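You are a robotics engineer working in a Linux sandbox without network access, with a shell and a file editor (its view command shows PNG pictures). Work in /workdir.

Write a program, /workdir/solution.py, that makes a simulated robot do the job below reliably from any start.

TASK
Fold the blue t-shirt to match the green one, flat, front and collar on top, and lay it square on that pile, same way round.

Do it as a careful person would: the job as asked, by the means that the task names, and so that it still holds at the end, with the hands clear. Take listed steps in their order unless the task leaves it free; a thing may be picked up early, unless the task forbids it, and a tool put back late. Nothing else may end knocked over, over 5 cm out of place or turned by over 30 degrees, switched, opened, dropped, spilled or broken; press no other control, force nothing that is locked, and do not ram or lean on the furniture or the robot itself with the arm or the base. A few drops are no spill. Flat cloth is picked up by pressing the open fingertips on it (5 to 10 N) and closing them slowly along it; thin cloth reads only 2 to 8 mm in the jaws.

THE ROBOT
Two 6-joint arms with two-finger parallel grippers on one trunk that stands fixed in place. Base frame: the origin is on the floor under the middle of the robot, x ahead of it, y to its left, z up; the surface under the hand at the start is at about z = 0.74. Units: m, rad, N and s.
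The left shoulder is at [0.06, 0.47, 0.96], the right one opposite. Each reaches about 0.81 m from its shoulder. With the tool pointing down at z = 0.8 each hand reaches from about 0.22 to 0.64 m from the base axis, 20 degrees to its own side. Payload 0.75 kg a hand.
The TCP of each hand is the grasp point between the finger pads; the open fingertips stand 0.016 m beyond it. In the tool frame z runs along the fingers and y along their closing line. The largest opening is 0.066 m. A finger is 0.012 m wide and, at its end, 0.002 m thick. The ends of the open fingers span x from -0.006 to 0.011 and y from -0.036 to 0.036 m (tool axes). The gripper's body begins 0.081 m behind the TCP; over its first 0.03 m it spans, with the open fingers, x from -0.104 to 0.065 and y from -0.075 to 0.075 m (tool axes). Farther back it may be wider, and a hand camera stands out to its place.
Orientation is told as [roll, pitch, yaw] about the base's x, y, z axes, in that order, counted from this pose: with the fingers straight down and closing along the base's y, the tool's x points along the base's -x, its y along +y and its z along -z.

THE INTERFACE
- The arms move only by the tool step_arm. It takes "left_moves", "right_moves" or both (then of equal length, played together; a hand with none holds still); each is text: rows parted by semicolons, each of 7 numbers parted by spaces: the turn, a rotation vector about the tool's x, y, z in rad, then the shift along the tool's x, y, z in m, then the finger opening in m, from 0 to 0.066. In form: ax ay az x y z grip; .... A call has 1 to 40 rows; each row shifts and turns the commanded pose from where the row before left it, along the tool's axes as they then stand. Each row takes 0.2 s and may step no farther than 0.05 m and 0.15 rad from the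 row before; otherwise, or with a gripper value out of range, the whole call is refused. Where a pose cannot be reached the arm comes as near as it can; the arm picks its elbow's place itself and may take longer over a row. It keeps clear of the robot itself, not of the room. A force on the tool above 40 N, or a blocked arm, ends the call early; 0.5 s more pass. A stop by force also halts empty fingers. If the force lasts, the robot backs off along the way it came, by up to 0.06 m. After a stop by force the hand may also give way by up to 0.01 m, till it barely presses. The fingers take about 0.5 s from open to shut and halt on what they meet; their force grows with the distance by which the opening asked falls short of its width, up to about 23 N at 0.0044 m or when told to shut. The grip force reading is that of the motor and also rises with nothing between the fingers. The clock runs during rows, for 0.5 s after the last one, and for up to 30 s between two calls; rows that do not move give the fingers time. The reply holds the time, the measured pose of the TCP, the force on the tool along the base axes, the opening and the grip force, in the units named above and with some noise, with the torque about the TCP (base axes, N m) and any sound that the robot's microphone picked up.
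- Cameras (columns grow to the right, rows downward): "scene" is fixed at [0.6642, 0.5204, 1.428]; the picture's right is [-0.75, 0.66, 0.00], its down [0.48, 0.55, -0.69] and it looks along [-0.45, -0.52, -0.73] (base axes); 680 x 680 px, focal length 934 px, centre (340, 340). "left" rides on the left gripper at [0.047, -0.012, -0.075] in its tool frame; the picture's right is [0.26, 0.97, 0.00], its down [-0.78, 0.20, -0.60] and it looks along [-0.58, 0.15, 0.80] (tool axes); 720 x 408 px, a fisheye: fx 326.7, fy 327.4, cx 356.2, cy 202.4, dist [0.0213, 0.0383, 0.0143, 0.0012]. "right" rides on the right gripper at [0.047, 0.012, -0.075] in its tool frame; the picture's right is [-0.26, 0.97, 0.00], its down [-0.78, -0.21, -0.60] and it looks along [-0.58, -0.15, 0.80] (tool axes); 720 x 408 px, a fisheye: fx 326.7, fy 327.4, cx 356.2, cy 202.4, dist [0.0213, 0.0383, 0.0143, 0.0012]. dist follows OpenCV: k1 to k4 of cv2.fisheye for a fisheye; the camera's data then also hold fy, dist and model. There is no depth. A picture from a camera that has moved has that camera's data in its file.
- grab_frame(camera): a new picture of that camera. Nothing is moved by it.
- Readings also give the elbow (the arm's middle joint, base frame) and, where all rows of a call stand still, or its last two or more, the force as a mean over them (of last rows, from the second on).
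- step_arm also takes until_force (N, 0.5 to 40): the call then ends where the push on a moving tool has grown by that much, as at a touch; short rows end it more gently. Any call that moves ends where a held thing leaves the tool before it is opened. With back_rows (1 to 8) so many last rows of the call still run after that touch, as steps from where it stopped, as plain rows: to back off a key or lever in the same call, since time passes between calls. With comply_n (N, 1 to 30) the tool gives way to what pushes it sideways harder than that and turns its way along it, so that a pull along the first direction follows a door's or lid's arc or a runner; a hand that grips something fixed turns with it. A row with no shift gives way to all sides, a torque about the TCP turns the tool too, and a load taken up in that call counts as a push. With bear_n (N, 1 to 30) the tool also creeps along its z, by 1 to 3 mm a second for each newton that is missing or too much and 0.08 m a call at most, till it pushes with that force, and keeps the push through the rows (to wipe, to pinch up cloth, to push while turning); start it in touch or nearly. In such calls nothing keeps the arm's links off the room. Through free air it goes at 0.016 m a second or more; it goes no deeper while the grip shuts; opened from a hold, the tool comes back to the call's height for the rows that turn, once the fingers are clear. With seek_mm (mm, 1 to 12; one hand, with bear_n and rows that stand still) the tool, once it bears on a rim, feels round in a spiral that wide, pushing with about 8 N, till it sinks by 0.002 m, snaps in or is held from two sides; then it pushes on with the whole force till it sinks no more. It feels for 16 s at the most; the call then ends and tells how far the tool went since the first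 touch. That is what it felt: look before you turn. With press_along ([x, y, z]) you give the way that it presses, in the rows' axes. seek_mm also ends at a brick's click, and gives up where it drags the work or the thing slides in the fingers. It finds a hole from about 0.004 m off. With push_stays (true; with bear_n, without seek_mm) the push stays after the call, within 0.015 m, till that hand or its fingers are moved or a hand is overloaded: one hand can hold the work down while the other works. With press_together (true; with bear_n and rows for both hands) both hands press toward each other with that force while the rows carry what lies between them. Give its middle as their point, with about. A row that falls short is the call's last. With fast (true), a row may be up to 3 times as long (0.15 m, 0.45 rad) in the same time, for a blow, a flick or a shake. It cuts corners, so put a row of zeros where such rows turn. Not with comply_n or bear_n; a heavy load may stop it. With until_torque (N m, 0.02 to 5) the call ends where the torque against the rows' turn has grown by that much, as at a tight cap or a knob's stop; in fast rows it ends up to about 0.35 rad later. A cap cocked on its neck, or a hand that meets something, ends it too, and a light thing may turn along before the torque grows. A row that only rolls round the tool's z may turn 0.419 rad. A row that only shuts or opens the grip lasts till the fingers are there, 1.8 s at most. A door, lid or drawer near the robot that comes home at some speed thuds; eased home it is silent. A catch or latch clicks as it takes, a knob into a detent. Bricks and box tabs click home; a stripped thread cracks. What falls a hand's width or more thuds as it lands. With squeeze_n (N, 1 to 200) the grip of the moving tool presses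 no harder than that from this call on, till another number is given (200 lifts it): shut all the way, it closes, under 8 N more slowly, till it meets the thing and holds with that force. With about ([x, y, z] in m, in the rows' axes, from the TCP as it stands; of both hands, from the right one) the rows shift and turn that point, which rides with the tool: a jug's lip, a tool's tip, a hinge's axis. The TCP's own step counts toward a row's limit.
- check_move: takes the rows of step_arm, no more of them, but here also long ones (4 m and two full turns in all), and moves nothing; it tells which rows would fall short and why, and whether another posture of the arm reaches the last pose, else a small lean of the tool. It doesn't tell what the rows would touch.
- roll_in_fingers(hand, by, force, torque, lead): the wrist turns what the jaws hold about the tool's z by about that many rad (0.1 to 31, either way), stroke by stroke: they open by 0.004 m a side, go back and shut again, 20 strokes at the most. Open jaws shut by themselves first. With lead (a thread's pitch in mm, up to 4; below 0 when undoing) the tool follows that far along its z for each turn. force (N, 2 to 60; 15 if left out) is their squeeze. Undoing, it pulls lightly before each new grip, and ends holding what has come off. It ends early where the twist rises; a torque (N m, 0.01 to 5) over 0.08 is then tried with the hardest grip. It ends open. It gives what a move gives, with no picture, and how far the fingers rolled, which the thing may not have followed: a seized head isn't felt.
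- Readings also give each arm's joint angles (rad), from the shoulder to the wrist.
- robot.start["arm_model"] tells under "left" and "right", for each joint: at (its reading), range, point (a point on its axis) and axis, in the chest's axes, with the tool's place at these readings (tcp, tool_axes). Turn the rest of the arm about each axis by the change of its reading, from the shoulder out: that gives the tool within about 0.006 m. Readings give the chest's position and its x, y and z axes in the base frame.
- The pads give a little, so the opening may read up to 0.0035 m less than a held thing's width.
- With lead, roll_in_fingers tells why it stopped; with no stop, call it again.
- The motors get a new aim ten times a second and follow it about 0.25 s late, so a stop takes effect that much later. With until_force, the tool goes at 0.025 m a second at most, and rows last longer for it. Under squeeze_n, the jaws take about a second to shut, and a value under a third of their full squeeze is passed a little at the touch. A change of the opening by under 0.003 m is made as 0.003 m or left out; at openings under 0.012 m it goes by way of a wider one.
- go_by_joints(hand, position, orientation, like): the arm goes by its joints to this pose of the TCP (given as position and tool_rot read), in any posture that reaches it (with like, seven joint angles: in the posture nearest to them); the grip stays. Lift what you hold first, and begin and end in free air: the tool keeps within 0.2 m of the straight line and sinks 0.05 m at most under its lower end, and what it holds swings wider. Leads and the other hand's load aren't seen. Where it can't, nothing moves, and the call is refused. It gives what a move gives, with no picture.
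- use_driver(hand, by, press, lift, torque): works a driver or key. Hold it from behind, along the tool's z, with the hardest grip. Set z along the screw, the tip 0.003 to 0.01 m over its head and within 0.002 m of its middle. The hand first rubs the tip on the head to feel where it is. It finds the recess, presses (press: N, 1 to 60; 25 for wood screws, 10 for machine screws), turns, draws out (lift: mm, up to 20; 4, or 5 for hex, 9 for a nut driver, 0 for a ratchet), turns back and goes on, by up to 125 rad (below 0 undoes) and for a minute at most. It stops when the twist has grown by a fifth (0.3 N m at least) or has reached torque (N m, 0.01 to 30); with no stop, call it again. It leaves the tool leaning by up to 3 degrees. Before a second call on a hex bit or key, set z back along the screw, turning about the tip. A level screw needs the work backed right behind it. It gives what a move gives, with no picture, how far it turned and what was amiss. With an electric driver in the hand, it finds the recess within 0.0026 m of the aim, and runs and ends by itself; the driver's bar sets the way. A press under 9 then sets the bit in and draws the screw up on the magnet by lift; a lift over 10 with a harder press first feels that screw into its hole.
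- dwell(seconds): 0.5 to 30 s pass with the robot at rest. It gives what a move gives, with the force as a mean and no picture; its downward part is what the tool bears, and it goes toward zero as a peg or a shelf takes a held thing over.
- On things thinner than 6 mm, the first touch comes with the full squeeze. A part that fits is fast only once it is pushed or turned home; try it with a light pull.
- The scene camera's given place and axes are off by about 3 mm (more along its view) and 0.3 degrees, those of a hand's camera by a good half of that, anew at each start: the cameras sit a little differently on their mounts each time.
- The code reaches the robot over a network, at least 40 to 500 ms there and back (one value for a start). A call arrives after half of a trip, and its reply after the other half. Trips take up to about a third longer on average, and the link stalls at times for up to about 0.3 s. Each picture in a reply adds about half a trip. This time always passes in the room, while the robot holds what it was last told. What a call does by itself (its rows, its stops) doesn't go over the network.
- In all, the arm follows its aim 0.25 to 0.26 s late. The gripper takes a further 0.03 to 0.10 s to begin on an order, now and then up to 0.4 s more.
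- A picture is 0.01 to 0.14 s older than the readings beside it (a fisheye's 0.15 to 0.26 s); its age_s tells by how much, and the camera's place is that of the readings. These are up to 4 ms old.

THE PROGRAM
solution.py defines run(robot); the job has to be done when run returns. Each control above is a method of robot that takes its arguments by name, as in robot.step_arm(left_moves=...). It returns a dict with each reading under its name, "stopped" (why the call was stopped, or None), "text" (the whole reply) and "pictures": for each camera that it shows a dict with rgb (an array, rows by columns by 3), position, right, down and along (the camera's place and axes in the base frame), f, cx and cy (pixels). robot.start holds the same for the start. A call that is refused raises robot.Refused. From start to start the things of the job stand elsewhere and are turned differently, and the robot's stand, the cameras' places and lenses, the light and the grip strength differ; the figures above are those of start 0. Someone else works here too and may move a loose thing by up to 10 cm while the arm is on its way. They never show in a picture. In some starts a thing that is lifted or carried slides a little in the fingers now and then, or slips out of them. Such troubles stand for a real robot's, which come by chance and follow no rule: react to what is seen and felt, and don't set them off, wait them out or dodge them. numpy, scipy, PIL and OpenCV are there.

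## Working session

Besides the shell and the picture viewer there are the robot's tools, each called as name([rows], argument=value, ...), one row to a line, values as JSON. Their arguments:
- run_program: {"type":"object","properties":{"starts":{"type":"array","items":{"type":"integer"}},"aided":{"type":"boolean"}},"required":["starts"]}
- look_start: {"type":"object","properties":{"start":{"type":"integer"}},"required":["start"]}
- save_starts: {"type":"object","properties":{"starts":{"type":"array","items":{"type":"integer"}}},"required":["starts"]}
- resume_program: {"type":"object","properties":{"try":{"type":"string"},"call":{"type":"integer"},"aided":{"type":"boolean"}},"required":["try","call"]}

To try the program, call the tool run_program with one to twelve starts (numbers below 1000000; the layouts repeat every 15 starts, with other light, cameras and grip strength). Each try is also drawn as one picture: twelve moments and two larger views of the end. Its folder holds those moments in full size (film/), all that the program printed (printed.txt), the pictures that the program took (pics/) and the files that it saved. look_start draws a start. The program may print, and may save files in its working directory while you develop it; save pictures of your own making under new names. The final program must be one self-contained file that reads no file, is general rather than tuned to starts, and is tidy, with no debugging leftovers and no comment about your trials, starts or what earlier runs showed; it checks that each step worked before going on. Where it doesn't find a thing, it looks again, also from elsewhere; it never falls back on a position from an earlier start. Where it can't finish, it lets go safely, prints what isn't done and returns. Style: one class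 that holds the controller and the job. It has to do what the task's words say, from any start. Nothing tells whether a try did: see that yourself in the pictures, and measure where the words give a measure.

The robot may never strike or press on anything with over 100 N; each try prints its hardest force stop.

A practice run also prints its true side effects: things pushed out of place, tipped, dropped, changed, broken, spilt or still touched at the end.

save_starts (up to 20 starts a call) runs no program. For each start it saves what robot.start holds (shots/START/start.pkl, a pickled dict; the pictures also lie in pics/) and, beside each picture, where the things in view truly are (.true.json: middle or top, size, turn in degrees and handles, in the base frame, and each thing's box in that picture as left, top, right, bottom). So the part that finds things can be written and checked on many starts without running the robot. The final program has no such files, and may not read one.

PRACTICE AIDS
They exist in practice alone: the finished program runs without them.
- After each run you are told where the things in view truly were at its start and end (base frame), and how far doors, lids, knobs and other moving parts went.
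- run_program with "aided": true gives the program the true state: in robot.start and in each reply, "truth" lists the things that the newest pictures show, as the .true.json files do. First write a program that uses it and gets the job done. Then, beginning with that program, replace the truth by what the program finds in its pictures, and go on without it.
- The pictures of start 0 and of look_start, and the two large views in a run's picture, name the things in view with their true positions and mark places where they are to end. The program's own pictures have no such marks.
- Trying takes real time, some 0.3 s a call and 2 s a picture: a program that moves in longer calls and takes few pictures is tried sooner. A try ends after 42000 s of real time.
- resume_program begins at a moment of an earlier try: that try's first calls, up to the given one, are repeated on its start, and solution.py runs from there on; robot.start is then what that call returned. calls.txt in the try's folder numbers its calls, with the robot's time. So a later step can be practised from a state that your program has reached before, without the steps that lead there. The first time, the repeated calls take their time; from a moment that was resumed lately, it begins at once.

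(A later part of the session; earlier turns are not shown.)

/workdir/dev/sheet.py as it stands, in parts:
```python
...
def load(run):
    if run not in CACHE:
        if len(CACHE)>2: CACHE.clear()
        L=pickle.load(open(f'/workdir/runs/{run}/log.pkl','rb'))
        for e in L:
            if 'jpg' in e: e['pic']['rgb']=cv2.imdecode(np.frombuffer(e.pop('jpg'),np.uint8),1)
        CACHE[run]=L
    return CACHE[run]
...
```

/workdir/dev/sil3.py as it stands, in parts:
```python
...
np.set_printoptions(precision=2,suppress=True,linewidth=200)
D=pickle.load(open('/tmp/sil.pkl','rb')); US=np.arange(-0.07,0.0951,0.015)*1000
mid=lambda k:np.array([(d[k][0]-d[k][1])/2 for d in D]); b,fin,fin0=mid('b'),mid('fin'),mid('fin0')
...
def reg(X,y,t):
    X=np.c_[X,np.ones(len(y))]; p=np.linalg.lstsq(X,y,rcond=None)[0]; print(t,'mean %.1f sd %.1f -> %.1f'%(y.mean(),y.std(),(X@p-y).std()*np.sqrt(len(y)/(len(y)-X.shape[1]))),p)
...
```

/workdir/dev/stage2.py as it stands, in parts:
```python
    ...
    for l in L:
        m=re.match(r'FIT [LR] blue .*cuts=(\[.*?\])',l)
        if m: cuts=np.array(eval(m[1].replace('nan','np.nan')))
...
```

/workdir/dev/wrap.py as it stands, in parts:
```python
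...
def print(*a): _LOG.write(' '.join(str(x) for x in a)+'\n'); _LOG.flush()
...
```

View /tmp/a.png

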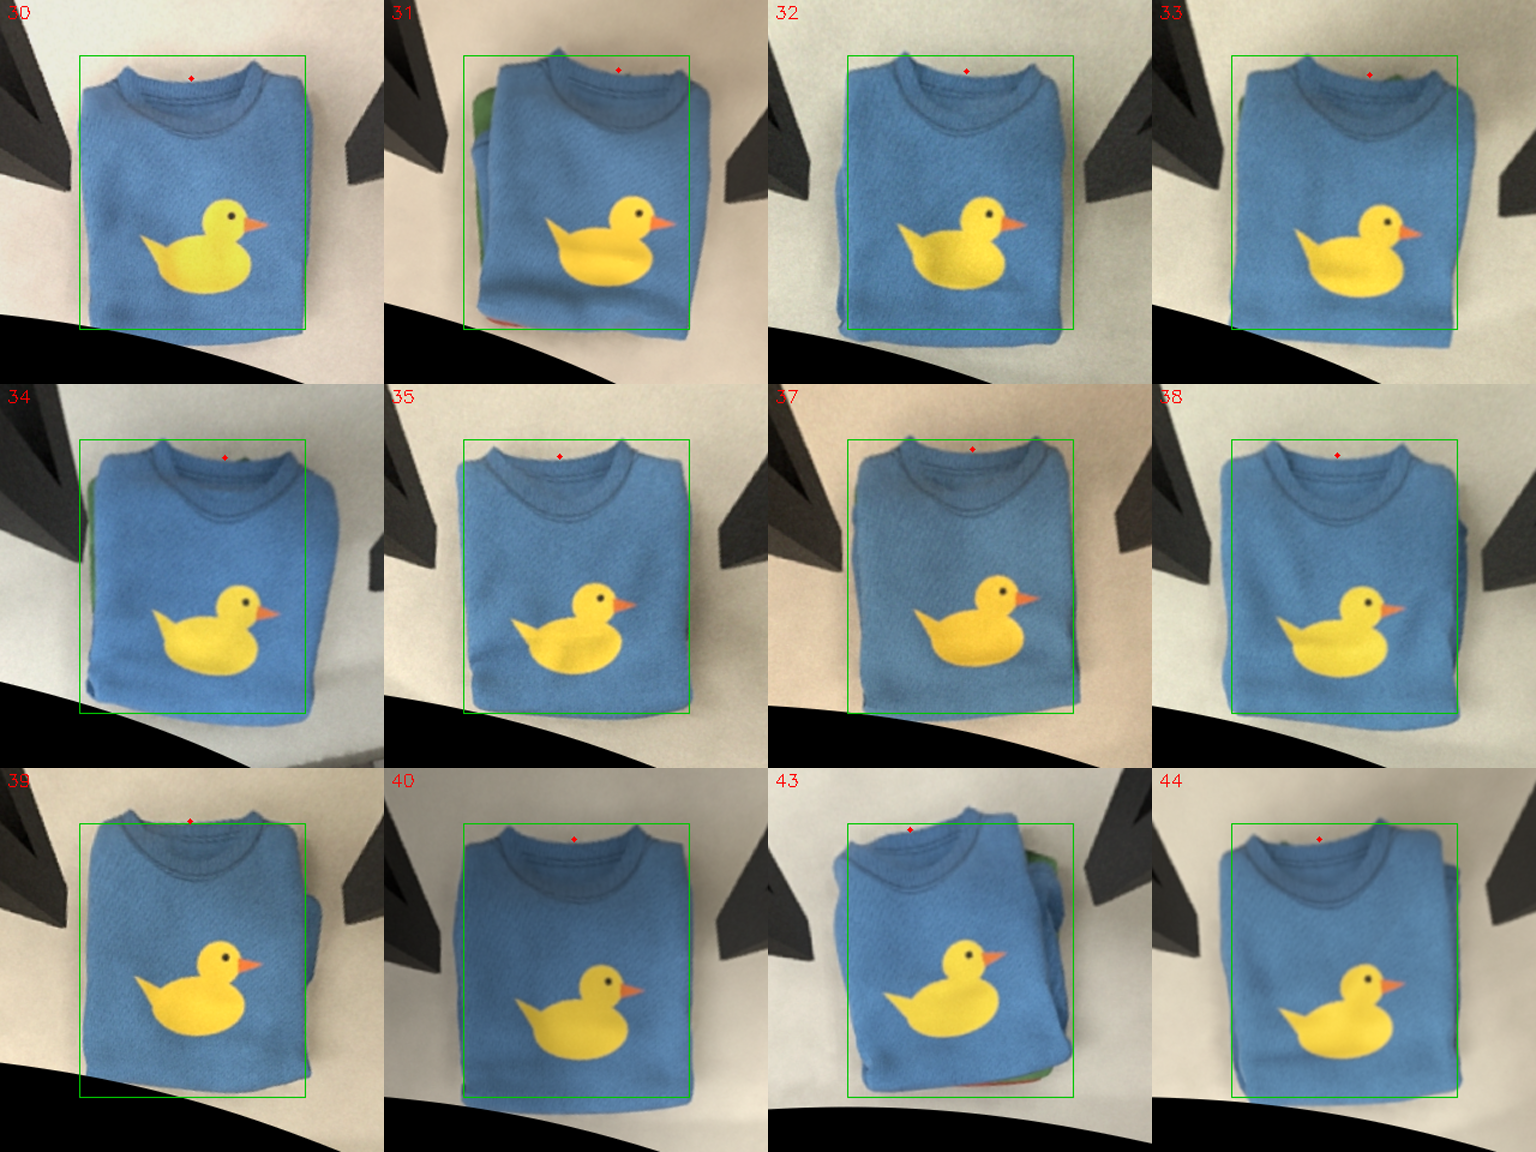

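```bash
cd /workdir/dev; diff main20.py main21.py; tail -45 ../runs/021_start43/calls.txt; ls ../runs/021_start43/pics | grep png | tr '\n' ' '; ls ../runs/021_start43/film
```

```text
14a15
> from collections import namedtuple
34,36c35,37
< JOINT_ERROR = rad([1.0, 0.7, 0.7, 3.0, 2.0, 4.0])
< SAG = 0.018
< FREE = 0.047
---
> JOINT_ERROR = rad([1.0, 0.7, 0.7, 3.0, 2.0, 4.0])  # how far the joints may truly lie from their readings
> SAG = 0.018  # how far a rising hand stays below its command
> FREE = 0.047  # the length of a row in free air
43c44
<                     (0.437, 0.068), (0.450, 0.054), (0.439, 0.028), (0.436, 0.0)])
---
>                     (0.437, 0.068), (0.450, 0.054), (0.439, 0.028), (0.436, 0.0)])  # half a flat shirt's outline
47,48c48,49
< LIES_OPEN = [np.nan] * 3
< FOLDED = [0.221, 0.0945, 0.0945]
---
> LIES_OPEN, FOLDED = [np.nan] * 3, [0.221, 0.0945, 0.0945]
> TOLERANCE = 0.025
50,52c51,61
< V = dict(first=(-0.011, 0.011), second=(-0.004, 0.004), arc=0.9, hem_bite=0.033, hem_lean=35, roll=1.5, back=0.02, hback=0.04, hup=0.012, extra=35, zrel=0.028, prel=0.985, gx=0.283,
<          hem_gap=0.038, hbite=0.040, hinset=0.030, splay=15, bite=0.032, inset=0.030, wide=0.003,
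<          p0=28, pe=15, taut=0.5, op=0.05, cm=0.025, end=0.005, u0=0.026, zend=0.022, swing=17, curl=-12, bias=-2.5, thick=0.0042)
---
> # The folds. What is added to half the pile's width, at the hem and at the shoulder, to aim a side's crease:
> FIRST_CREASE, SECOND_CREASE, CREASE_WANTED = (-0.010, 0.011), (-0.003, 0.004), (-0.008, -0.002)
> # The way of a side: the part done, the part of the full height, and the part of the sag that is made up for.
> ARC = (0.275, 0.83, 1), (0.5, 1, 1), (0.725, 0.85, 0.5), (0.9, 0.51, 0), (0.985, 0.24, 0)
> SIDES_AT_X = 0.283  # where the hem lies while the sides are folded
> CORNER_BITE, WRIST_TURN = 0.033, 35  # cloth taken at a corner; degrees by which the hem's hand turns and leans
> Pinch = namedtuple("Pinch", "bite inset tilt splay rim over thickness")
> HEM_PINCH = Pinch(bite=0.040, inset=0.030, tilt=37, splay=15, rim=0.008, over=0.11, thickness=0.0)
> FOLD_PINCH = Pinch(bite=0.032, inset=0.030, tilt=33, splay=0, rim=0.011, over=0.14, thickness=0.0042)
> HANG_PITCH, HANG_TILT, HANG_SPLAY = 28, 17, -12  # degrees that the hands add while the packet hangs
> LAY_OFFSET = np.array([0.005, -0.006, rad(-3)])  # where to aim in the pile's frame
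112a122,126
> def shifted(shape, shift):
>     """A frame, shape or pose, moved along the table."""
>     return np.r_[shape[:2] + shift, shape[2:]]
> 
> 
237a252
>         self.to_do = ["fold the sides in", "fold the hem up", "lay the shirt square on the pile"]
356c371,372
<                 labels[labels == HIDDEN] = np.where((blue > 1.45 * red) & (bright > 0.12), BLUE, OTHER)[labels == HIDDEN]
---
>                 shaded = np.where((blue > 1.45 * red) & (bright > 0.12), BLUE, OTHER)
>                 labels[labels == HIDDEN] = shaded[labels == HIDDEN]
412,413c428,429
<             polygon = outline(carried(shape, middle, np.array([0.4, 0.4, turn])))
<             stamp = cv2.fillPoly(np.zeros((81, 81), np.float32), [np.round(polygon[:, ::-1] / cell).astype(np.int32)], 1)
---
>             polygon = np.round(outline(carried(shape, middle, np.array([0.4, 0.4, turn]))) / cell)
>             stamp = cv2.fillPoly(np.zeros((81, 81), np.float32), [polygon[:, ::-1].astype(np.int32)], 1)
456c472,473
<             shape, share = max((self.measure(views, BLUE, z, guess, 30, give) for guess in guesses), key=lambda fit: fit[1])
---
>             fits = [self.measure(views, BLUE, z, guess, 30, give) for guess in guesses]
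>             shape, share = max(fits, key=lambda fit: fit[1])
484,487c501,503
<     def calibrate(self):
<         """Find the flat shirt and the pile, and the joints' errors from the shirt's outline."""
<         shirt = np.r_[0.25, 0.1, 0.0, LIES_OPEN, LIES_OPEN]
<         self.move(({hand: self.viewpoint(hand, (0.40, 0.08 + 0.22 * s), 1.06, -s * np.pi / 2)
---
>     def survey(self, middle, height):
>         """Views of the table from all cameras, then of the flat shirt from all round, and that shirt's rough shape."""
>         self.move(({hand: self.viewpoint(hand, middle + np.array([0, 0.22 * s]), height, -s * np.pi / 2)
490,491c506,510
<         shirt = self.search(views, BLUE, TABLE, shirt, 60)
<         for u, v, z, yaw, tilt in ((0.10, 0.24, 0.92, -80, 25), (0.24, 0.19, 0.94, -10, 0), (0.22, 0.14, 1.02, 60, -15)):
---
>         shirt = self.search(views, BLUE, TABLE, np.r_[middle, 0.0, LIES_OPEN, LIES_OPEN], 60)
>         if np.linalg.norm(outline(shirt).mean(0) - middle) > 0.4:
>             return views, shirt
>         stations = (0.10, 0.24, 0.92, -80, 25), (0.24, 0.19, 0.94, -10, 0), (0.22, 0.14, 1.02, 60, -15)
>         for u, v, z, yaw, tilt in stations:
495c514,517
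<         shirt = self.search(views, BLUE, TABLE, shirt, 30)
---
>         return views, self.search(views, BLUE, TABLE, shirt, 30)
> 
>     def calibrate(self, views, shirt):
>         """Find the joints' errors from the flat shirt's outline. Gives its shape, or None if the views disagree."""
501a524,525
>         if sum(map(len, rims)) < 400:
>             return None
514,515c538,539
<         if sum(map(len, rims)) < 300 or np.median(np.abs(residuals(x))) > 0.004:
<             raise RuntimeError("the flat blue shirt cannot be made out")
---
>         if np.percentile(np.abs(residuals(x)), 75) > 0.005:
>             return None
519a544,554
>     def find_shirt_and_pile(self):
>         """The shapes of the flat blue shirt and of the green one, looked for from up to three places."""
>         for middle, height in (((0.40, 0.08), 1.06), ((0.42, -0.04), 1.10), ((0.38, 0.18), 1.10)):
>             views, shirt = self.survey(middle, height)
>             shirt = self.calibrate(views, shirt)
>             if shirt is not None and sum((view["labels"] == GREEN).sum() for view in views) > 3000:
>                 pile = self.search(views, GREEN, RIM_ON_PILE[GREEN], np.r_[np.zeros(3), FOLDED, FOLDED], 40)
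>                 pile = self.find_pile(pile)
>                 return self.find_blue(TABLE + 0.003, shirt), pile
>         raise RuntimeError("the flat blue shirt and the pile cannot be made out")
> 
540,541c575
<                 moved = np.r_[shape[:2] + shifts[hand], shape[2:]]
<                 shift = self.corner_shift(hand, moved, corner + shifts[hand], z)
---
>                 shift = self.corner_shift(hand, shifted(shape, shifts[hand]), corner + shifts[hand], z)
547c581
<                 lean = p[4:6] - rad(V["roll"] + 2 * attempt) * out
---
>                 lean = p[4:6] - rad(1.5 + 2 * attempt) * out
549,550c583,585
<             self.move(({hand: np.r_[p[:2], TABLE + 0.035 + back / 2, p[3:]] for hand, p in presses.items()}, 0.008 + back / 5),
<                       ({hand: pose(z=TABLE + 0.01) for hand in presses}, 0.015), (presses, 0.012))
---
>             above = {hand: np.r_[p[:2], TABLE + 0.035 + back / 2, p[3:]] for hand, p in presses.items()}
>             self.move((above, 0.008 + back / 5), ({hand: pose(z=TABLE + 0.01) for hand in presses}, 0.015),
>                       (presses, 0.012))
567a603,608
>     def put_back(self, keys):
>         """Take what is still held back down the keys that lifted it, and let it go."""
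>         height = self.aim["left"][2]
>         self.move(*[key for key in keys[:0:-1] if key[0]["left"][2] < height], keys[0])
>         self.let_go()
> 
581c622
<     def corner_grasp(self, hand, side, shirt, corner, out, bite):
---
>     def corner_grasp(self, hand, side, shirt, corner, out):
584c625
<         opening = bite + 0.007
---
>         opening = CORNER_BITE + 0.007
590c631
<             inner = corner - bite * unit(out + closing)
---
>             inner = corner - CORNER_BITE * unit(out + closing)
593c634,635
<             if strain(hand, p) <= 0 and p[0] > TRUNK_FRONT + 0.04 and clears_trunk(self.motor_pose(hand, p), self.trunk):
---
>             reached = strain(hand, p) <= 0 and p[0] > TRUNK_FRONT + 0.04
>             if reached and clears_trunk(self.motor_pose(hand, p), self.trunk):
599,600c641,642
<         grasps = {hand: self.corner_grasp(hand, side, shirt, CUFF_CORNER, (0.27, 0.96), 0.032) if s == side
<                   else self.corner_grasp(hand, side, shirt, HEM_CORNER, (-1, 1), V["hem_bite"])
---
>         grasps = {hand: self.corner_grasp(hand, side, shirt, CUFF_CORNER, (0.27, 0.96)) if s == side
>                   else self.corner_grasp(hand, side, shirt, HEM_CORNER, (-1, 1))
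609c651
<             if all(self.side_grasps(side, np.r_[shirt[:2] + shift + (spare, 0), shirt[2:]]) for spare in (-0.02, 0.012)):
---
>             if all(self.side_grasps(side, shifted(shirt, shift + (spare, 0))) for spare in (-0.02, 0.012)):
618c660
<             strains = [strain(hand, p + np.r_[by, np.zeros(5)]) for hand, p in pressing(*spot).items() for by in (0 * shift, shift)]
---
>             strains = [strain(hand, shifted(p, by)) for hand, p in pressing(*spot).items() for by in (0.0, shift)]
624c666
<         return np.r_[shirt[:2] + shift, shirt[2:]]
---
>         return shifted(shirt, shift)
641,646c683,688
<             last = goal[2] - (0 if cuff else side * rad(V["extra"]))
<             lean = leaning(0 if cuff else V["hem_lean"], last + side * np.pi / 2)
<             peak = flap * (0.82 if cuff else V["arc"])
<             for key, part, rise, sag in zip(arc, (0.275, 0.5, 0.725, 0.9, 0.985), (0.83, 1, 0.85, 0.51, 0.24), (1, 1, 0.5, 0, 0)):
<                 xy = place(goal, (u + 2 * flap * slant * part, side * (v - 2 * flap * (part if cuff else min(part, V["prel"])))))
<                 z = TABLE + max(height * (part < 0.5), peak * rise, 0.028 if cuff else V["zrel"]) + SAG * sag
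---
>             last = goal[2] - (0 if cuff else side * rad(WRIST_TURN))
>             lean = leaning(0 if cuff else WRIST_TURN, last + side * np.pi / 2)
>             peak = flap * (0.82 if cuff else 0.9)
>             for key, (part, rise, sag) in zip(arc, ARC):
>                 xy = place(goal, (u + 2 * flap * slant * part, side * (v - 2 * flap * part)))
>                 z = TABLE + max(height * (part < 0.5), peak * rise, 0.028) + SAG * sag
654,655c696,698
<             self.move(({hand: pose(self.aim[hand][:2] + V["back" if s == side else "hback"] * inward,
<                                    self.aim[hand][2] + (0.025 if s == side else V["hup"])) for hand, s in SIDE.items()}, 0.02))
---
>             wipes = {hand: (0.02, 0.025) if s == side else (0.04, 0.012) for hand, s in SIDE.items()}
>             self.move(({hand: pose(self.aim[hand][:2] + along * inward, self.aim[hand][2] + up)
>                         for hand, (along, up) in wipes.items()}, 0.02))
662c705
<         """Fold both sides in to a width. The shoulders are kept narrow, as they spread when the packet hangs."""
---
>         """Fold both sides in to a width. The second crease makes up for half of the first one's error."""
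664,665c707,708
<         for side, y, angle, creases in ((first, 0.005, 6, V["first"]), (-first, 0.025, 0, V["second"])):
<             hem, shoulder = width / 2 + np.array(creases)
---
>         for side, y, angle, crease in ((first, 0.005, 6, FIRST_CREASE), (-first, 0.025, 0, SECOND_CREASE)):
>             crease = width / 2 + np.array(crease)
667,668c710
<                 hem += np.clip(width / 2 - 0.009 - shirt[CREASE[first]][1], -0.012, 0.012) / 2
<                 shoulder += np.clip(width / 2 - 0.002 - shirt[CREASE[first]][2], -0.012, 0.012) / 2
---
>                 crease += np.clip(width / 2 + np.array(CREASE_WANTED) - shirt[CREASE[first]][1:], -0.012, 0.012) / 2
675,676c717,718
<                     goal = np.array([V["gx"], side * max(y, side * shirt[1] + 0.022), side * rad(angle)])
<                     shirt = self.fold_side(side, shirt, grasps, goal, hem, shoulder)
---
>                     goal = np.array([SIDES_AT_X, side * max(y, side * shirt[1] + 0.022), side * rad(angle)])
>                     shirt = self.fold_side(side, shirt, grasps, goal, *crease)
687,688c729,730
<     def pinch_end(self, shape, bite, inset, tilt, splay, z, over, thickness=0.0):
<         """Pinch a folded shape at the end away from the collar. Gives the shape and, by hand, the place held in its box."""
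---
>     def pinch_end(self, shape, how):
>         """Pinch a folded shape at the end away from the collar. Gives the shape and the places held in its box."""
693,695c735,737
<                 out = -heading(angle - s * rad(splay))
<                 xy = corner + turned((bite, -s * ahead * inset), angle) + (bite / 2 + 0.007) * out
<                 p = facing(hand, xy, TABLE, bearing(ahead * heading(angle)), tilt, 0.0, splay, bite + 0.014)
---
>                 out = -heading(angle - s * rad(how.splay))
>                 xy = corner + turned((how.bite, -s * ahead * how.inset), angle) + (how.bite / 2 + 0.007) * out
>                 p = facing(hand, xy, TABLE, bearing(ahead * heading(angle)), how.tilt, 0.0, how.splay, how.bite + 0.014)
697c739
<             if self.pinch(shape, grasps, z, 0.003, over, 0.04, thickness, attempt > 0):
---
>             if self.pinch(shape, grasps, TABLE + how.rim, 0.003, how.over, 0.04, how.thickness, attempt > 0):
699c741
<             shape = self.find_blue(z - 0.002, shape)
---
>             shape = self.find_blue(TABLE + how.rim - 0.002, shape)
702,704c744,746
<     def fold_hem(self, strip):
<         """Lift the hem, which draws the collar nearer, and lay it just short of the shoulders."""
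<         end = 0.313 - V["hbite"] - V["hem_gap"]
---
>     def fold_hem(self, strip, length):
>         """Lift the hem, which draws the collar nearer, and lay it down so that the packet gets this length."""
>         end = 2 * (LENGTH - np.clip(length, 0.221, 0.25)) - 0.222
708c750
<             strip, _ = self.pinch_end(strip, V["hbite"], V["hinset"], 37, V["splay"], TABLE + 0.008, 0.11)
---
>             strip, _ = self.pinch_end(strip, HEM_PINCH)
710,711c752,753
<             keys = [({hand: facing(hand, self.aim[hand][:2] + turned((u, 0.003 * s), angle), TABLE + z, angle, 37,
<                                    splay=V["splay"] * (1 - part))
---
>             keys = [({hand: facing(hand, self.aim[hand][:2] + turned((u, 0.003 * s), angle), TABLE + z, angle,
>                                    HEM_PINCH.tilt, splay=HEM_PINCH.splay * (1 - part))
718,719c760
<                 self.move(*keys[1::-1])
<                 self.let_go()
---
>                 self.put_back(keys[:2])
826c867,868
<             pile = self.find_pile(carried(pile, frame, self.push_pile(frame, size, self.plan_fetch(frame, size, limit)[0])))
---
>             expected = self.push_pile(frame, size, self.plan_fetch(frame, size, limit)[0])
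>             pile = self.find_pile(carried(pile, frame, expected))
846,847c888,890
<     def lay_on_pile(self, packet, pile):
<         """Lift the packet by its fold, let it hang and lay it down from the pile's far edge.
---
>     @staticmethod
>     def holding(frame, spots, u, z, pitch, hanging=0.0, wider=0.0):
>         """The poses of both hands at the packet's fold, at these spots of a frame, moved along it by u.
849c892
<         While it hangs, the hands tilt further toward each other, which keeps its sides from flaring.
---
>         While the packet hangs, the hands tilt further toward each other, which keeps its sides from flaring.
851,873c894,927
<         packet, held = self.pinch_end(packet, V["bite"], V["inset"], 33, 0, TABLE + 0.011, 0.14, V["thick"])
<         (start, (length, _)), (frame, size) = box(packet), box(pile)
<         frame[2] += rad(V["bias"])
<         middle, gap = sum(held.values()) / 2, np.linalg.norm((self.aim["left"] - self.aim["right"])[:2])
<         across = (gap / 2 + V["wide"]) * unit(held["left"] - held["right"])
<         hang = length - 0.012
<         top = PILE_TOP + hang + 0.03
< 
<         def key(at, u, z, pitch, swing=0.0, wider=0.0):
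<             return {hand: facing(hand, place(at, (u, s * wider) + (middle + s * across) * [1, -1]), z, wrap(at[2]),
<                                  33 + swing * V["swing"], pitch, swing * V["curl"]) for hand, s in SIDE.items()}
< 
<         over = np.r_[(self.aim["left"] + self.aim["right"])[:2] / 2 + turned(middle, start[2]), start[2] + np.pi]
<         far, near = size[0] / 2 + length / 2 + V["u0"] - 0.005, V["end"]
<         keys = [(key(over, u, z, V["p0"] * part, swing), 0.03)
<                 for u, z, part, swing in ((0, 0.79, 0.2, 0), (-0.01, 0.87, 0.5, 0.3), (-0.027, 0.94, 0.8, 0.7), (-0.04, top, 1, 1))]
<         lower = []
<         for part, swing in ((0.04, 1), (0.2, 1), (0.4, 0.9), (0.6, 0.65), (0.78, 0.35), (0.92, 0.1), (1.0, 0)):
<             height = (1 - part) * (1 - V["taut"]) + V["taut"] * np.sqrt(1 - part ** 2) * (1 - 0.3 * part ** 2)
<             z = PILE_TOP + V["zend"] + hang * height - 0.035 * (1 - part)
<             lower.append((key(frame, far + (near - far) * part, z, V["p0"] + (V["pe"] - V["p0"]) * part, swing), 0.022))
<         if not (self.move(*keys) and self.move((key(frame, far, top, V["p0"], 1), 0.025), rest=2)
<                 and self.move(*lower[:3]) and self.move(*lower[3:])):
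---
>         return {hand: facing(hand, place(frame, spots[hand] + (u, s * wider)), z, wrap(frame[2]),
>                              FOLD_PINCH.tilt + hanging * HANG_TILT, pitch, hanging * HANG_SPLAY)
>                 for hand, s in SIDE.items()}
> 
>     def lift_packet(self, packet, height):
>         """Lift the packet by its fold till it hangs. Gives its shape and the spots held, once it is turned over."""
>         for _ in range(3):
>             packet, held = self.pinch_end(packet, FOLD_PINCH)
>             angle, middle = box(packet)[0][2], sum(held.values()) / 2
>             left, right = self.aim["left"][:2], self.aim["right"][:2]
>             across = (np.linalg.norm(left - right) / 2 + 0.003) * unit(held["left"] - held["right"])
>             spots = {hand: (middle + s * across) * [1, -1] for hand, s in SIDE.items()}
>             over = np.r_[(left + right) / 2 + turned(middle, angle), angle + np.pi]
>             way = (0.0, 0.79, 0.2, 0.0), (-0.01, 0.87, 0.5, 0.3), (-0.027, 0.94, 0.8, 0.7), (-0.04, height, 1.0, 1.0)
>             keys = [(self.holding(over, spots, u, z, HANG_PITCH * part, hanging), 0.03) for u, z, part, hanging in way]
>             if self.move(*keys) and all(map(self.holds, SIDE)):
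>                 return packet, spots
>             self.put_back([(self.holding(over, spots, 0.0, TABLE + 0.025, 0.0), 0.02)] + keys)
>             packet = self.find_blue(TABLE + 0.01, packet)
>         raise RuntimeError("the folded shirt keeps slipping out of the fingers")
> 
>     def lay_on_pile(self, packet, pile):
>         """Carry the hanging packet to the pile's far edge and lay it down from there, front up. Gives its shape."""
>         frame, size = box(pile)
>         aim = np.r_[place(frame, LAY_OFFSET[:2]), frame[2] + LAY_OFFSET[2]]
>         length = box(packet)[1][0]
>         hang, far = length - 0.012, (size[0] + length) / 2 + 0.016
>         packet, spots = self.lift_packet(packet, PILE_TOP + hang + 0.03)
>         carry, lower = (self.holding(aim, spots, far, PILE_TOP + hang + 0.03, HANG_PITCH, 1.0), 0.025), []
>         for part, hanging in ((0.04, 1), (0.2, 1), (0.4, 0.9), (0.6, 0.65), (0.78, 0.35), (0.92, 0.1), (1.0, 0)):
>             height = (1 - part + np.sqrt(1 - part ** 2) * (1 - 0.3 * part ** 2)) / 2
>             z = PILE_TOP + 0.022 + hang * height - 0.035 * (1 - part)
>             lower.append((self.holding(aim, spots, far * (1 - part), z, HANG_PITCH - 13 * part, hanging), 0.022))
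>         if not (self.move(carry, rest=2) and self.move(*lower[:3])):
876,880c930,944
<             raise RuntimeError("the folded shirt slipped out of the fingers")
<         self.set_grip(SIDE, V["op"])
<         self.move((key(frame, near - V["cm"], PILE_TOP + 0.05, V["pe"], wider=0.012), 0.015),
<                   (key(frame, near - V["cm"], 0.92, 0, wider=0.04), 0.04))
<         return self.find_pile(carried(packet, start, frame), BLUE)
---
>             raise RuntimeError("the folded shirt slipped out of the fingers on its way")
>         if not self.move(*lower[3:]):
>             self.move((self.holding(aim, spots, 0.0, PILE_TOP + 0.035, HANG_PITCH - 13), 0.015))
>         self.set_grip(SIDE, 0.05)
>         self.move((self.holding(aim, spots, -0.025, PILE_TOP + 0.05, HANG_PITCH - 13, wider=0.012), 0.015),
>                   (self.holding(aim, spots, -0.025, 0.92, 0.0, wider=0.04), 0.04))
>         return self.find_pile(carried(packet, box(packet)[0], frame), BLUE)
> 
>     @staticmethod
>     def lies_square(top, pile):
>         """Whether a shape has the pile's size and turn and lies on its edges."""
>         (frame, size), (upper, upper_size) = box(pile), box(top)
>         larger = np.abs(upper_size - size)
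>         edges = np.abs(local(frame, upper[:2])) + larger / 2
>         return max(*larger, *edges) < TOLERANCE and abs(wrap(upper[2] - frame[2])) < rad(10)
884,891c948,949
<     def do_job(self):
<         shirt = self.calibrate()
<         pile = self.find_pile(np.r_[0.12, -0.33, 0.0, FOLDED, FOLDED])
<         frame, size = box(pile)
<         packet = self.fold_hem(self.fold_sides(self.find_blue(TABLE + 0.003, shirt), size[1]))
<         beside = max(0.09, self.plan_fetch(frame, size, 0.02)[1] + 0.14)
<         packet = self.turn_packet(packet, np.array([0.375, beside, np.pi]))
<         pile = self.find_pile(pile)
---
>     def stack(self, packet, pile):
>         """Fetch the pile, lay the packet on it and, whatever comes of that, push the pile back."""
893,894c951,953
<         pile = top = self.fetch_pile(pile, outline(packet)[:, 1].min() - 0.025)
<         colour = GREEN
---
>         self.to_do.append("put the pile back")
>         pile = self.fetch_pile(pile, outline(packet)[:, 1].min() - 0.025)
>         top, colour = pile, GREEN
898a958,960
>             if not self.lies_square(top, pile):
>                 raise RuntimeError("the shirt lies on the pile, but not true to its edges")
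>             self.to_do.pop(0)
900a963,974
>             self.to_do.pop()
> 
>     def do_job(self):
>         shirt, pile = self.find_shirt_and_pile()
>         frame, size = box(pile)
>         strip = self.fold_sides(shirt, size[1])
>         self.to_do.pop(0)
>         packet = self.fold_hem(strip, size[0])
>         self.to_do.pop(0)
>         beside = max(0.09, self.plan_fetch(frame, size, 0.02)[1] + 0.14)
>         packet = self.turn_packet(packet, np.array([0.375, beside, np.pi]))
>         self.stack(packet, self.find_pile(pile))
906c980
<             print("Not done:", trouble)
---
>             print(f"Not done: {', '.join(self.to_do)} ({trouble}).")
73 128.8 s step_arm
74 132.6 s step_arm
75 133.9 s step_arm
76 138.9 s step_arm
77 139.0 s grab_frame
78 139.3 s grab_frame
79 141.7 s step_arm
80 144.7 s step_arm
81 144.8 s grab_frame
82 146.4 s step_arm
83 146.5 s grab_frame
84 151.8 s step_arm
85 154.0 s step_arm
86 155.9 s step_arm
87 156.9 s step_arm
88 160.3 s step_arm
89 160.4 s grab_frame
90 162.0 s step_arm
91 162.1 s grab_frame
92 165.5 s step_arm
93 167.2 s step_arm
94 167.3 s grab_frame
95 167.5 s grab_frame
96 170.1 s step_arm
97 171.3 s step_arm
98 174.1 s step_arm
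99 177.2 s step_arm
100 179.7 s step_arm
101 182.6 s step_arm
102 183.6 s step_arm
103 185.4 s step_arm
104 188.6 s step_arm
105 192.0 s step_arm
106 192.1 s grab_frame
107 193.7 s step_arm
108 193.8 s grab_frame
109 198.7 s step_arm
110 201.2 s step_arm
111 203.0 s step_arm
112 204.1 s step_arm
113 207.7 s step_arm
114 207.9 s grab_frame
115 209.4 s step_arm
116 209.5 s grab_frame
117 211.4 s step_arm
000_left.png 000_right.png 000_scene.png 002_scene.png 003_left.png 004_right.png 006_left.png 007_right.png 010_left.png 011_right.png 013_left.png 014_right.png 018_right.png 020_right.png 023_left.png 024_right.png 030_left.png 031_right.png 035_left.png 036_right.png 047_left.png 048_right.png 052_left.png 053_right.png 064_left.png 065_right.png 068_left.png 069_right.png 080_left.png 081_right.png 088_left.png 089_right.png 095_left.png 096_right.png 100_right.png 102_right.png 110_right.png 112_right.png 115_left.png 116_right.png 130_right.png 132_right.png 139_right.png 141_right.png 00_0s.png
01_9s.png
02_32s.png
03_44s.png
04_64s.png
05_75s.png
06_96s.png
07_113s.png
08_142s.png
09_160s.png
10_192s.png
11_211s.png
```

```bash
cd /workdir/dev; export PYTHONPATH=.:$PYTHONPATH; cat >> sil3.py <<'E'
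print('---- with the pile as reference')
B=np.array([d['b'] for d in D]); R=np.array([d['red'] for d in D]); G=np.array([d['g'] for d in D]); F=np.array([d['fin'] for d in D])
np.set_printoptions(precision=0)
print('green'); 
for d in D: print(d['r'],d['g'][0],d['g'][1])
np.set_printoptions(precision=2)
for s in 0,1:
    for lo,hi in (0,4),(4,8),(8,11):
        y=F[:,s,lo:hi].mean(1); reg(B[:,s,lo:hi].mean(1),y,f'side {s} {lo}')
        if s==1:
            r=R[:,1,6:10].mean(1); reg(np.c_[B[:,s,lo:hi].mean(1),r],y,'    +red')
r=R[:,1,6:10].mean(1)
reg(np.c_[b[:,8:].mean(1),r],fin[:,8:11].mean(1),'far+red'); reg(np.c_[b[:,:4].mean(1),r],fin[:,:3].mean(1),'near+red'); reg(np.c_[b[:,:4].mean(1)],fin[:,:3].mean(1),'near')
print(r.round(),r.std())
E
python3 sil3.py | sed -n '/----/,$p'
```

```text
---- with the pile as reference
green
018_start0 [nan nan nan nan nan nan nan nan nan nan nan nan] [82. nan nan nan nan nan nan nan nan nan nan nan]
018_start1 [91. 91. 91. nan nan nan nan nan nan nan nan nan] [75. nan 82. 84. 86. 88. 90. 92. 93. 94. 91. 80.]
018_start2 [83. nan nan nan nan nan nan nan nan nan nan nan] [80. nan nan nan nan nan nan 94. 95. nan nan nan]
018_start3 [90. 89. 89. nan nan nan nan nan nan nan nan nan] [nan nan nan nan nan nan nan nan nan nan nan nan]
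018_start5 [nan nan nan nan nan nan nan nan nan nan nan nan] [78. 82. 83. 85. 87. 89. 91. 92. 94. 94. 94. 82.]
018_start6 [88. 87. 87. 87. 87. 87. 88. 89. 89. 89. 89. 84.] [nan nan nan 87. 90. 92. 94. 96. 97. 97. 98. 89.]
018_start7 [nan nan nan nan nan nan nan nan nan nan nan nan] [88. 91. 91. 92. 93. 95. 96. 97. 97. 97. 93. nan]
018_start9 [nan nan nan nan nan nan nan nan nan nan nan nan] [ 89.  89.  90.  92.  94.  97.  98. 100. 100. 102.  96.  nan]
018_start10 [90. 89. 89. 89. 89. 89. 90. 90. 90. 90. 90. nan] [nan nan nan nan nan 94. 96. 97. 98. 98. nan nan]
018_start11 [83. 82. 82. 83. 83. nan nan nan 83. 85. 82. nan] [82. 82. 83. 85. 87. 89. 91. 92. 93. 94. 93. 82.]
018_start13 [86. 85. 84. nan nan nan nan nan nan nan nan nan] [83. nan 87. 88. 90. 92. 95. 96. 97. 98. 97. 87.]
018_start14 [84. nan nan nan nan nan nan nan nan nan nan nan] [nan nan nan nan nan nan nan nan nan nan nan nan]
020_start15 [93. 92. 91. 91. nan nan nan nan nan nan nan nan] [77. 81. 82. 84. 86. 88. 91. 92. 93. 94. 91. nan]
020_start16 [86. nan nan nan nan nan nan nan nan nan nan nan] [81. 85. 86. 88. 90. 93. 94. 96. 97. 98. 93. nan]
020_start17 [nan nan nan nan nan nan nan nan nan nan nan nan] [81. 84. 86. 87. 89. 92. 93. 95. 96. 97. 95. 86.]
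020_start18 [94. 93. 92. 92. 92. 92. 91. 92. 92. 92. 92. 91.] [79. 77. 77. 78. 79. 81. 83. 85. 87. 88. 88. 88.]
020_start19 [89. nan 87. 87. 87. nan nan nan nan nan nan nan] [ 83.  88.  89.  91.  94.  96.  98.  99. 100. 101.  93.  nan]
020_start20 [91. 90. nan nan nan nan nan nan nan 91. 92. 91.] [77. 79. 80. 81. 83. 85. 87. 88. 89. 90. 90. 85.]
020_start21 [nan nan nan nan nan nan nan nan nan nan nan nan] [81. 84. 85. 87. 88. 91. 93. 94. 96. 97. 97. 88.]
020_start22 [90. nan nan nan nan nan nan nan nan nan nan nan] [86. 85. 85. 87. 88. 91. 93. 94. 95. 96. 97. 89.]
020_start23 [nan nan nan nan nan nan nan nan nan nan nan nan] [84. 82. 87. 88. 90. 92. 95. 96. 97. 98. 98. 96.]
020_start26 [nan nan nan nan nan nan nan nan nan nan nan nan] [89. 87. 88. 89. 91. 93. 95. 97. 98. 98. 99. 90.]
020_start27 [nan nan nan nan nan nan nan nan nan nan nan nan] [ 87.  89.  89.  91.  94.  95.  97.  99. 100. 100.  99.  89.]
020_start29 [88. nan nan nan nan 88. 88. 89. 89. 88. 89. 87.] [84. 82. 82. 84. 86. 88. 90. 92. 93. 94. 95. 91.]
side 0 0 mean 97.2 sd 7.3 -> 4.5 [ 0.46 47.76]
side 0 4 mean 103.5 sd 8.0 -> 3.9 [ 0.55 42.46]
side 0 8 mean 103.0 sd 9.3 -> 4.0 [0.97 3.82]
side 1 0 mean 92.1 sd 6.4 -> 5.7 [ 0.39 57.01]
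    +red mean 92.1 sd 6.4 -> 5.8 [ 0.42 -0.2  73.82]
side 1 4 mean 94.4 sd 8.3 -> 6.0 [ 0.54 44.69]
    +red mean 94.4 sd 8.3 -> 5.9 [ 0.62 -0.52 87.48]
side 1 8 mean 92.3 sd 10.2 -> 6.4 [ 0.69 31.22]
    +red mean 92.3 sd 10.2 -> 6.1 [ 0.76 -0.61 83.44]
far+red mean 5.4 sd 6.6 -> 3.3 [  0.91   0.51 -49.66]
near+red mean 2.3 sd 5.0 -> 4.2 [  0.41   0.34 -33.36]
near mean 2.3 sd 5.0 -> 4.3 [ 0.39 -1.06]
[ 96.  89.  93.  95.  91.  95.  99. 100. 100.  92.  99.  98.  96.  92.  96.  90. 101.  89.  94.  98. 100. 102.  96.  94.] 3.7752804370773427
```

```bash
cd /workdir/dev; export PYTHONPATH=.:$PYTHONPATH; cat > feat.py <<'E'
import re,ast,sys,pickle,numpy as np
np.set_printoptions(precision=2,suppress=True,linewidth=220)
D=pickle.load(open('/tmp/sil.pkl','rb')); X=[]
for d in D:
    t=open(f"/workdir/runs/{d['r']}/log.txt").read(); num=lambda s:np.array(eval(s.replace('nan','np.nan')))
    strip=num(re.findall(r'FIT [LR] blue .*cuts=(\[.*?\])',t)[-1]); pk=num(re.findall(r'FIT W blue .*cuts=(\[.*?\])',t)[-1])
    sh={h:np.array(re.findall(rf'shift T {h} \[(.*?)\]',t)[-1].split(),float) for h in('left','right')}
    o=[float(re.findall(rf'Theld .* {h} tip.* o=(\S+)',t)[0])*1000 for h in 'lr']
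    e=[num(re.findall(rf'Tshut .* {h} tip.*err=(\[.*?\])',t)[-1]) for h in 'lr']
    b=(d['b'][0]-d['b'][1])/2; fin=(d['fin'][0]-d['fin'][1])/2
    X.append([d['neck'][1],fin[8:11].mean(),b[9:].mean(),pk[0]-pk[3],pk[1]-pk[4],pk[2]-pk[5],strip[1]-strip[4],strip[2]-strip[5],sh['left'][0]-sh['right'][0],sh['left'][1]+sh['right'][1],o[0]-o[1],e[0][0]-e[1][0]])
X=np.array(X); print('neck finfar bfar skew nearasym farasym s_hem s_sh shx shy do errx'); print(X.round(1)); print(X.std(0)); print(np.corrcoef(X.T)[:3]); print(np.corrcoef(X[12:].T)[:3])
for cols in [2,7],[2,5],[2,7,10],[3,7,10],[3,5,10],[2,3,5,10],[7,10]:
    A=np.c_[X[:,cols],np.ones(len(X))]; p=np.linalg.lstsq(A,X[:,0],rcond=None)[0]; print(cols,p,(A@p-X[:,0]).std()*np.sqrt(len(X)/(len(X)-A.shape[1])))
E
python3 feat.py
```

```text
neck finfar bfar skew nearasym farasym s_hem s_sh shx shy do errx
[[-11.8  -0.1   6.6  -9.  -13.    3.  -16.  -10.   -3.  -12.    3.8   4. ]
 [  6.1   4.9   9.7  -7.  -10.   -1.  -12.  -12.   -2.   15.   -0.8  -2. ]
 [-20.8   8.9   1.9  10.    9.   -1.   -3.    1.   -3.   18.   -3.4   2. ]
 [-12.6  -4.3  -6.7  -9.  -10.    5.   -7.    4.   -1.   13.   -0.9   5. ]
 [  9.1   3.6   4.8 -17.  -15.   15.   -7.    3.   -6.  -12.    0.3  -1. ]
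 [ 12.1   9.2   9.6 -12.   24.   12.  -14.    6.    6.   18.   -0.3   0. ]
 [ 39.7   8.6   4.8   0.   13.  -11.   -8.   15.   -3.  -11.    4.1   5. ]
 [ 29.2   6.4   1.7  -6.    1.   14.  -28.   27.    5.    1.    0.    3. ]
 [ -6.   -9.7  -9.  -15.  -33.   -8.    2.   -9.   -2.   13.   -1.1   2. ]
 [  3.9   7.3  10.  -12.  -20.  -10.    4.  -14.   -8.   17.   -0.4   0. ]
 [ 24.1  11.7   6.2  -7.   -6.   47.   12.   17.   -8.    9.   -0.2   1. ]
 [ 22.4   6.2   5.9  -6.  -13.   12.  -13.   12.   -7.    1.   -0.9   0. ]
 [ -5.5  -2.2   2.6 -10.  -36.    5.  -13.  -10.   -2.   -4.   -1.2   5. ]
 [ -5.2   3.5   3.5  18.    4.   -6.   -6.   14.    1.   -8.   -1.8   5. ]
 [ 19.8  16.3  19.   -2.  -28.  -15.  -11.   -6.   -3.  -11.    2.1  -1. ]
 [-19.3  -5.4   1.5 -15.  -22.    1.  -16.  -13.    1.    3.   -1.1   3. ]
 [ -0.4   3.9   1.8   0.  -18.   12.  -20.   -4.    5.    0.   -1.8   4. ]
 [ 23.   10.5  18.5  -8.    2.    7.   -6.  -12.    6.    8.    1.3  -3. ]
 [ -2.7   6.2   5.4  -3.  -17.   -8.   -5.   -7.   -5.   -7.    0.8   2. ]
 [  1.4  11.4  13.3  -1.  -11.    6.   -5.  -19.   -6.    0.    1.3   2. ]
 [  3.9   8.5  10.    3.   -6.    6.    5.   -2.    0.   -7.   -0.4   6. ]
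 [ 24.5  14.5  12.3 -24.  -20.   19.  -17.    7.    1.    0.    1.7   1. ]
 [ 18.1  12.7  13.1  -4.  -14.    1.  -13.   17.    3.   -4.    0.8  -1. ]
 [ -2.2  -4.    1.8 -17.  -23.    4.  -41.    2.   -5.   -3.    0.6   1. ]]
[15.71  6.57  6.54  8.84 14.04 12.48 10.72 11.88  4.22  9.86  1.68  2.45]
[[ 1.    0.63  0.48 -0.11  0.28  0.27 -0.02  0.53  0.1  -0.19  0.51 -0.35]
 [ 0.63  1.    0.82  0.26  0.38  0.18  0.22  0.24  0.05 -0.09  0.3  -0.39]
 [ 0.48  0.82  1.    0.06  0.14  0.    0.07 -0.15  0.08 -0.19  0.45 -0.55]]
[[ 1.    0.85  0.85 -0.18  0.16  0.16  0.12  0.27  0.3   0.06  0.73 -0.69]
 [ 0.85  1.    0.88  0.13  0.26 -0.03  0.46  0.16  0.11 -0.15  0.69 -0.49]
 [ 0.85  0.88  1.   -0.01  0.25 -0.1   0.41 -0.07  0.11  0.06  0.79 -0.7 ]]
[2, 7] [ 1.38  0.82 -2.47] 10.518001443767432
[2, 5] [ 1.15  0.34 -2.36] 14.023031178091788
[2, 7, 10] [ 1.04  0.79  2.87 -0.66] 9.69620253928482
[3, 7, 10] [-0.16  0.72  4.48  4.6 ] 11.60959057176553
[3, 5, 10] [0.23 0.47 5.42 5.09] 13.56127996245496
[2, 3, 5, 10] [0.67 0.13 0.42 4.07 0.59] 13.23802277914745
[7, 10] [0.7  4.69 5.59] 11.418772607433683
```

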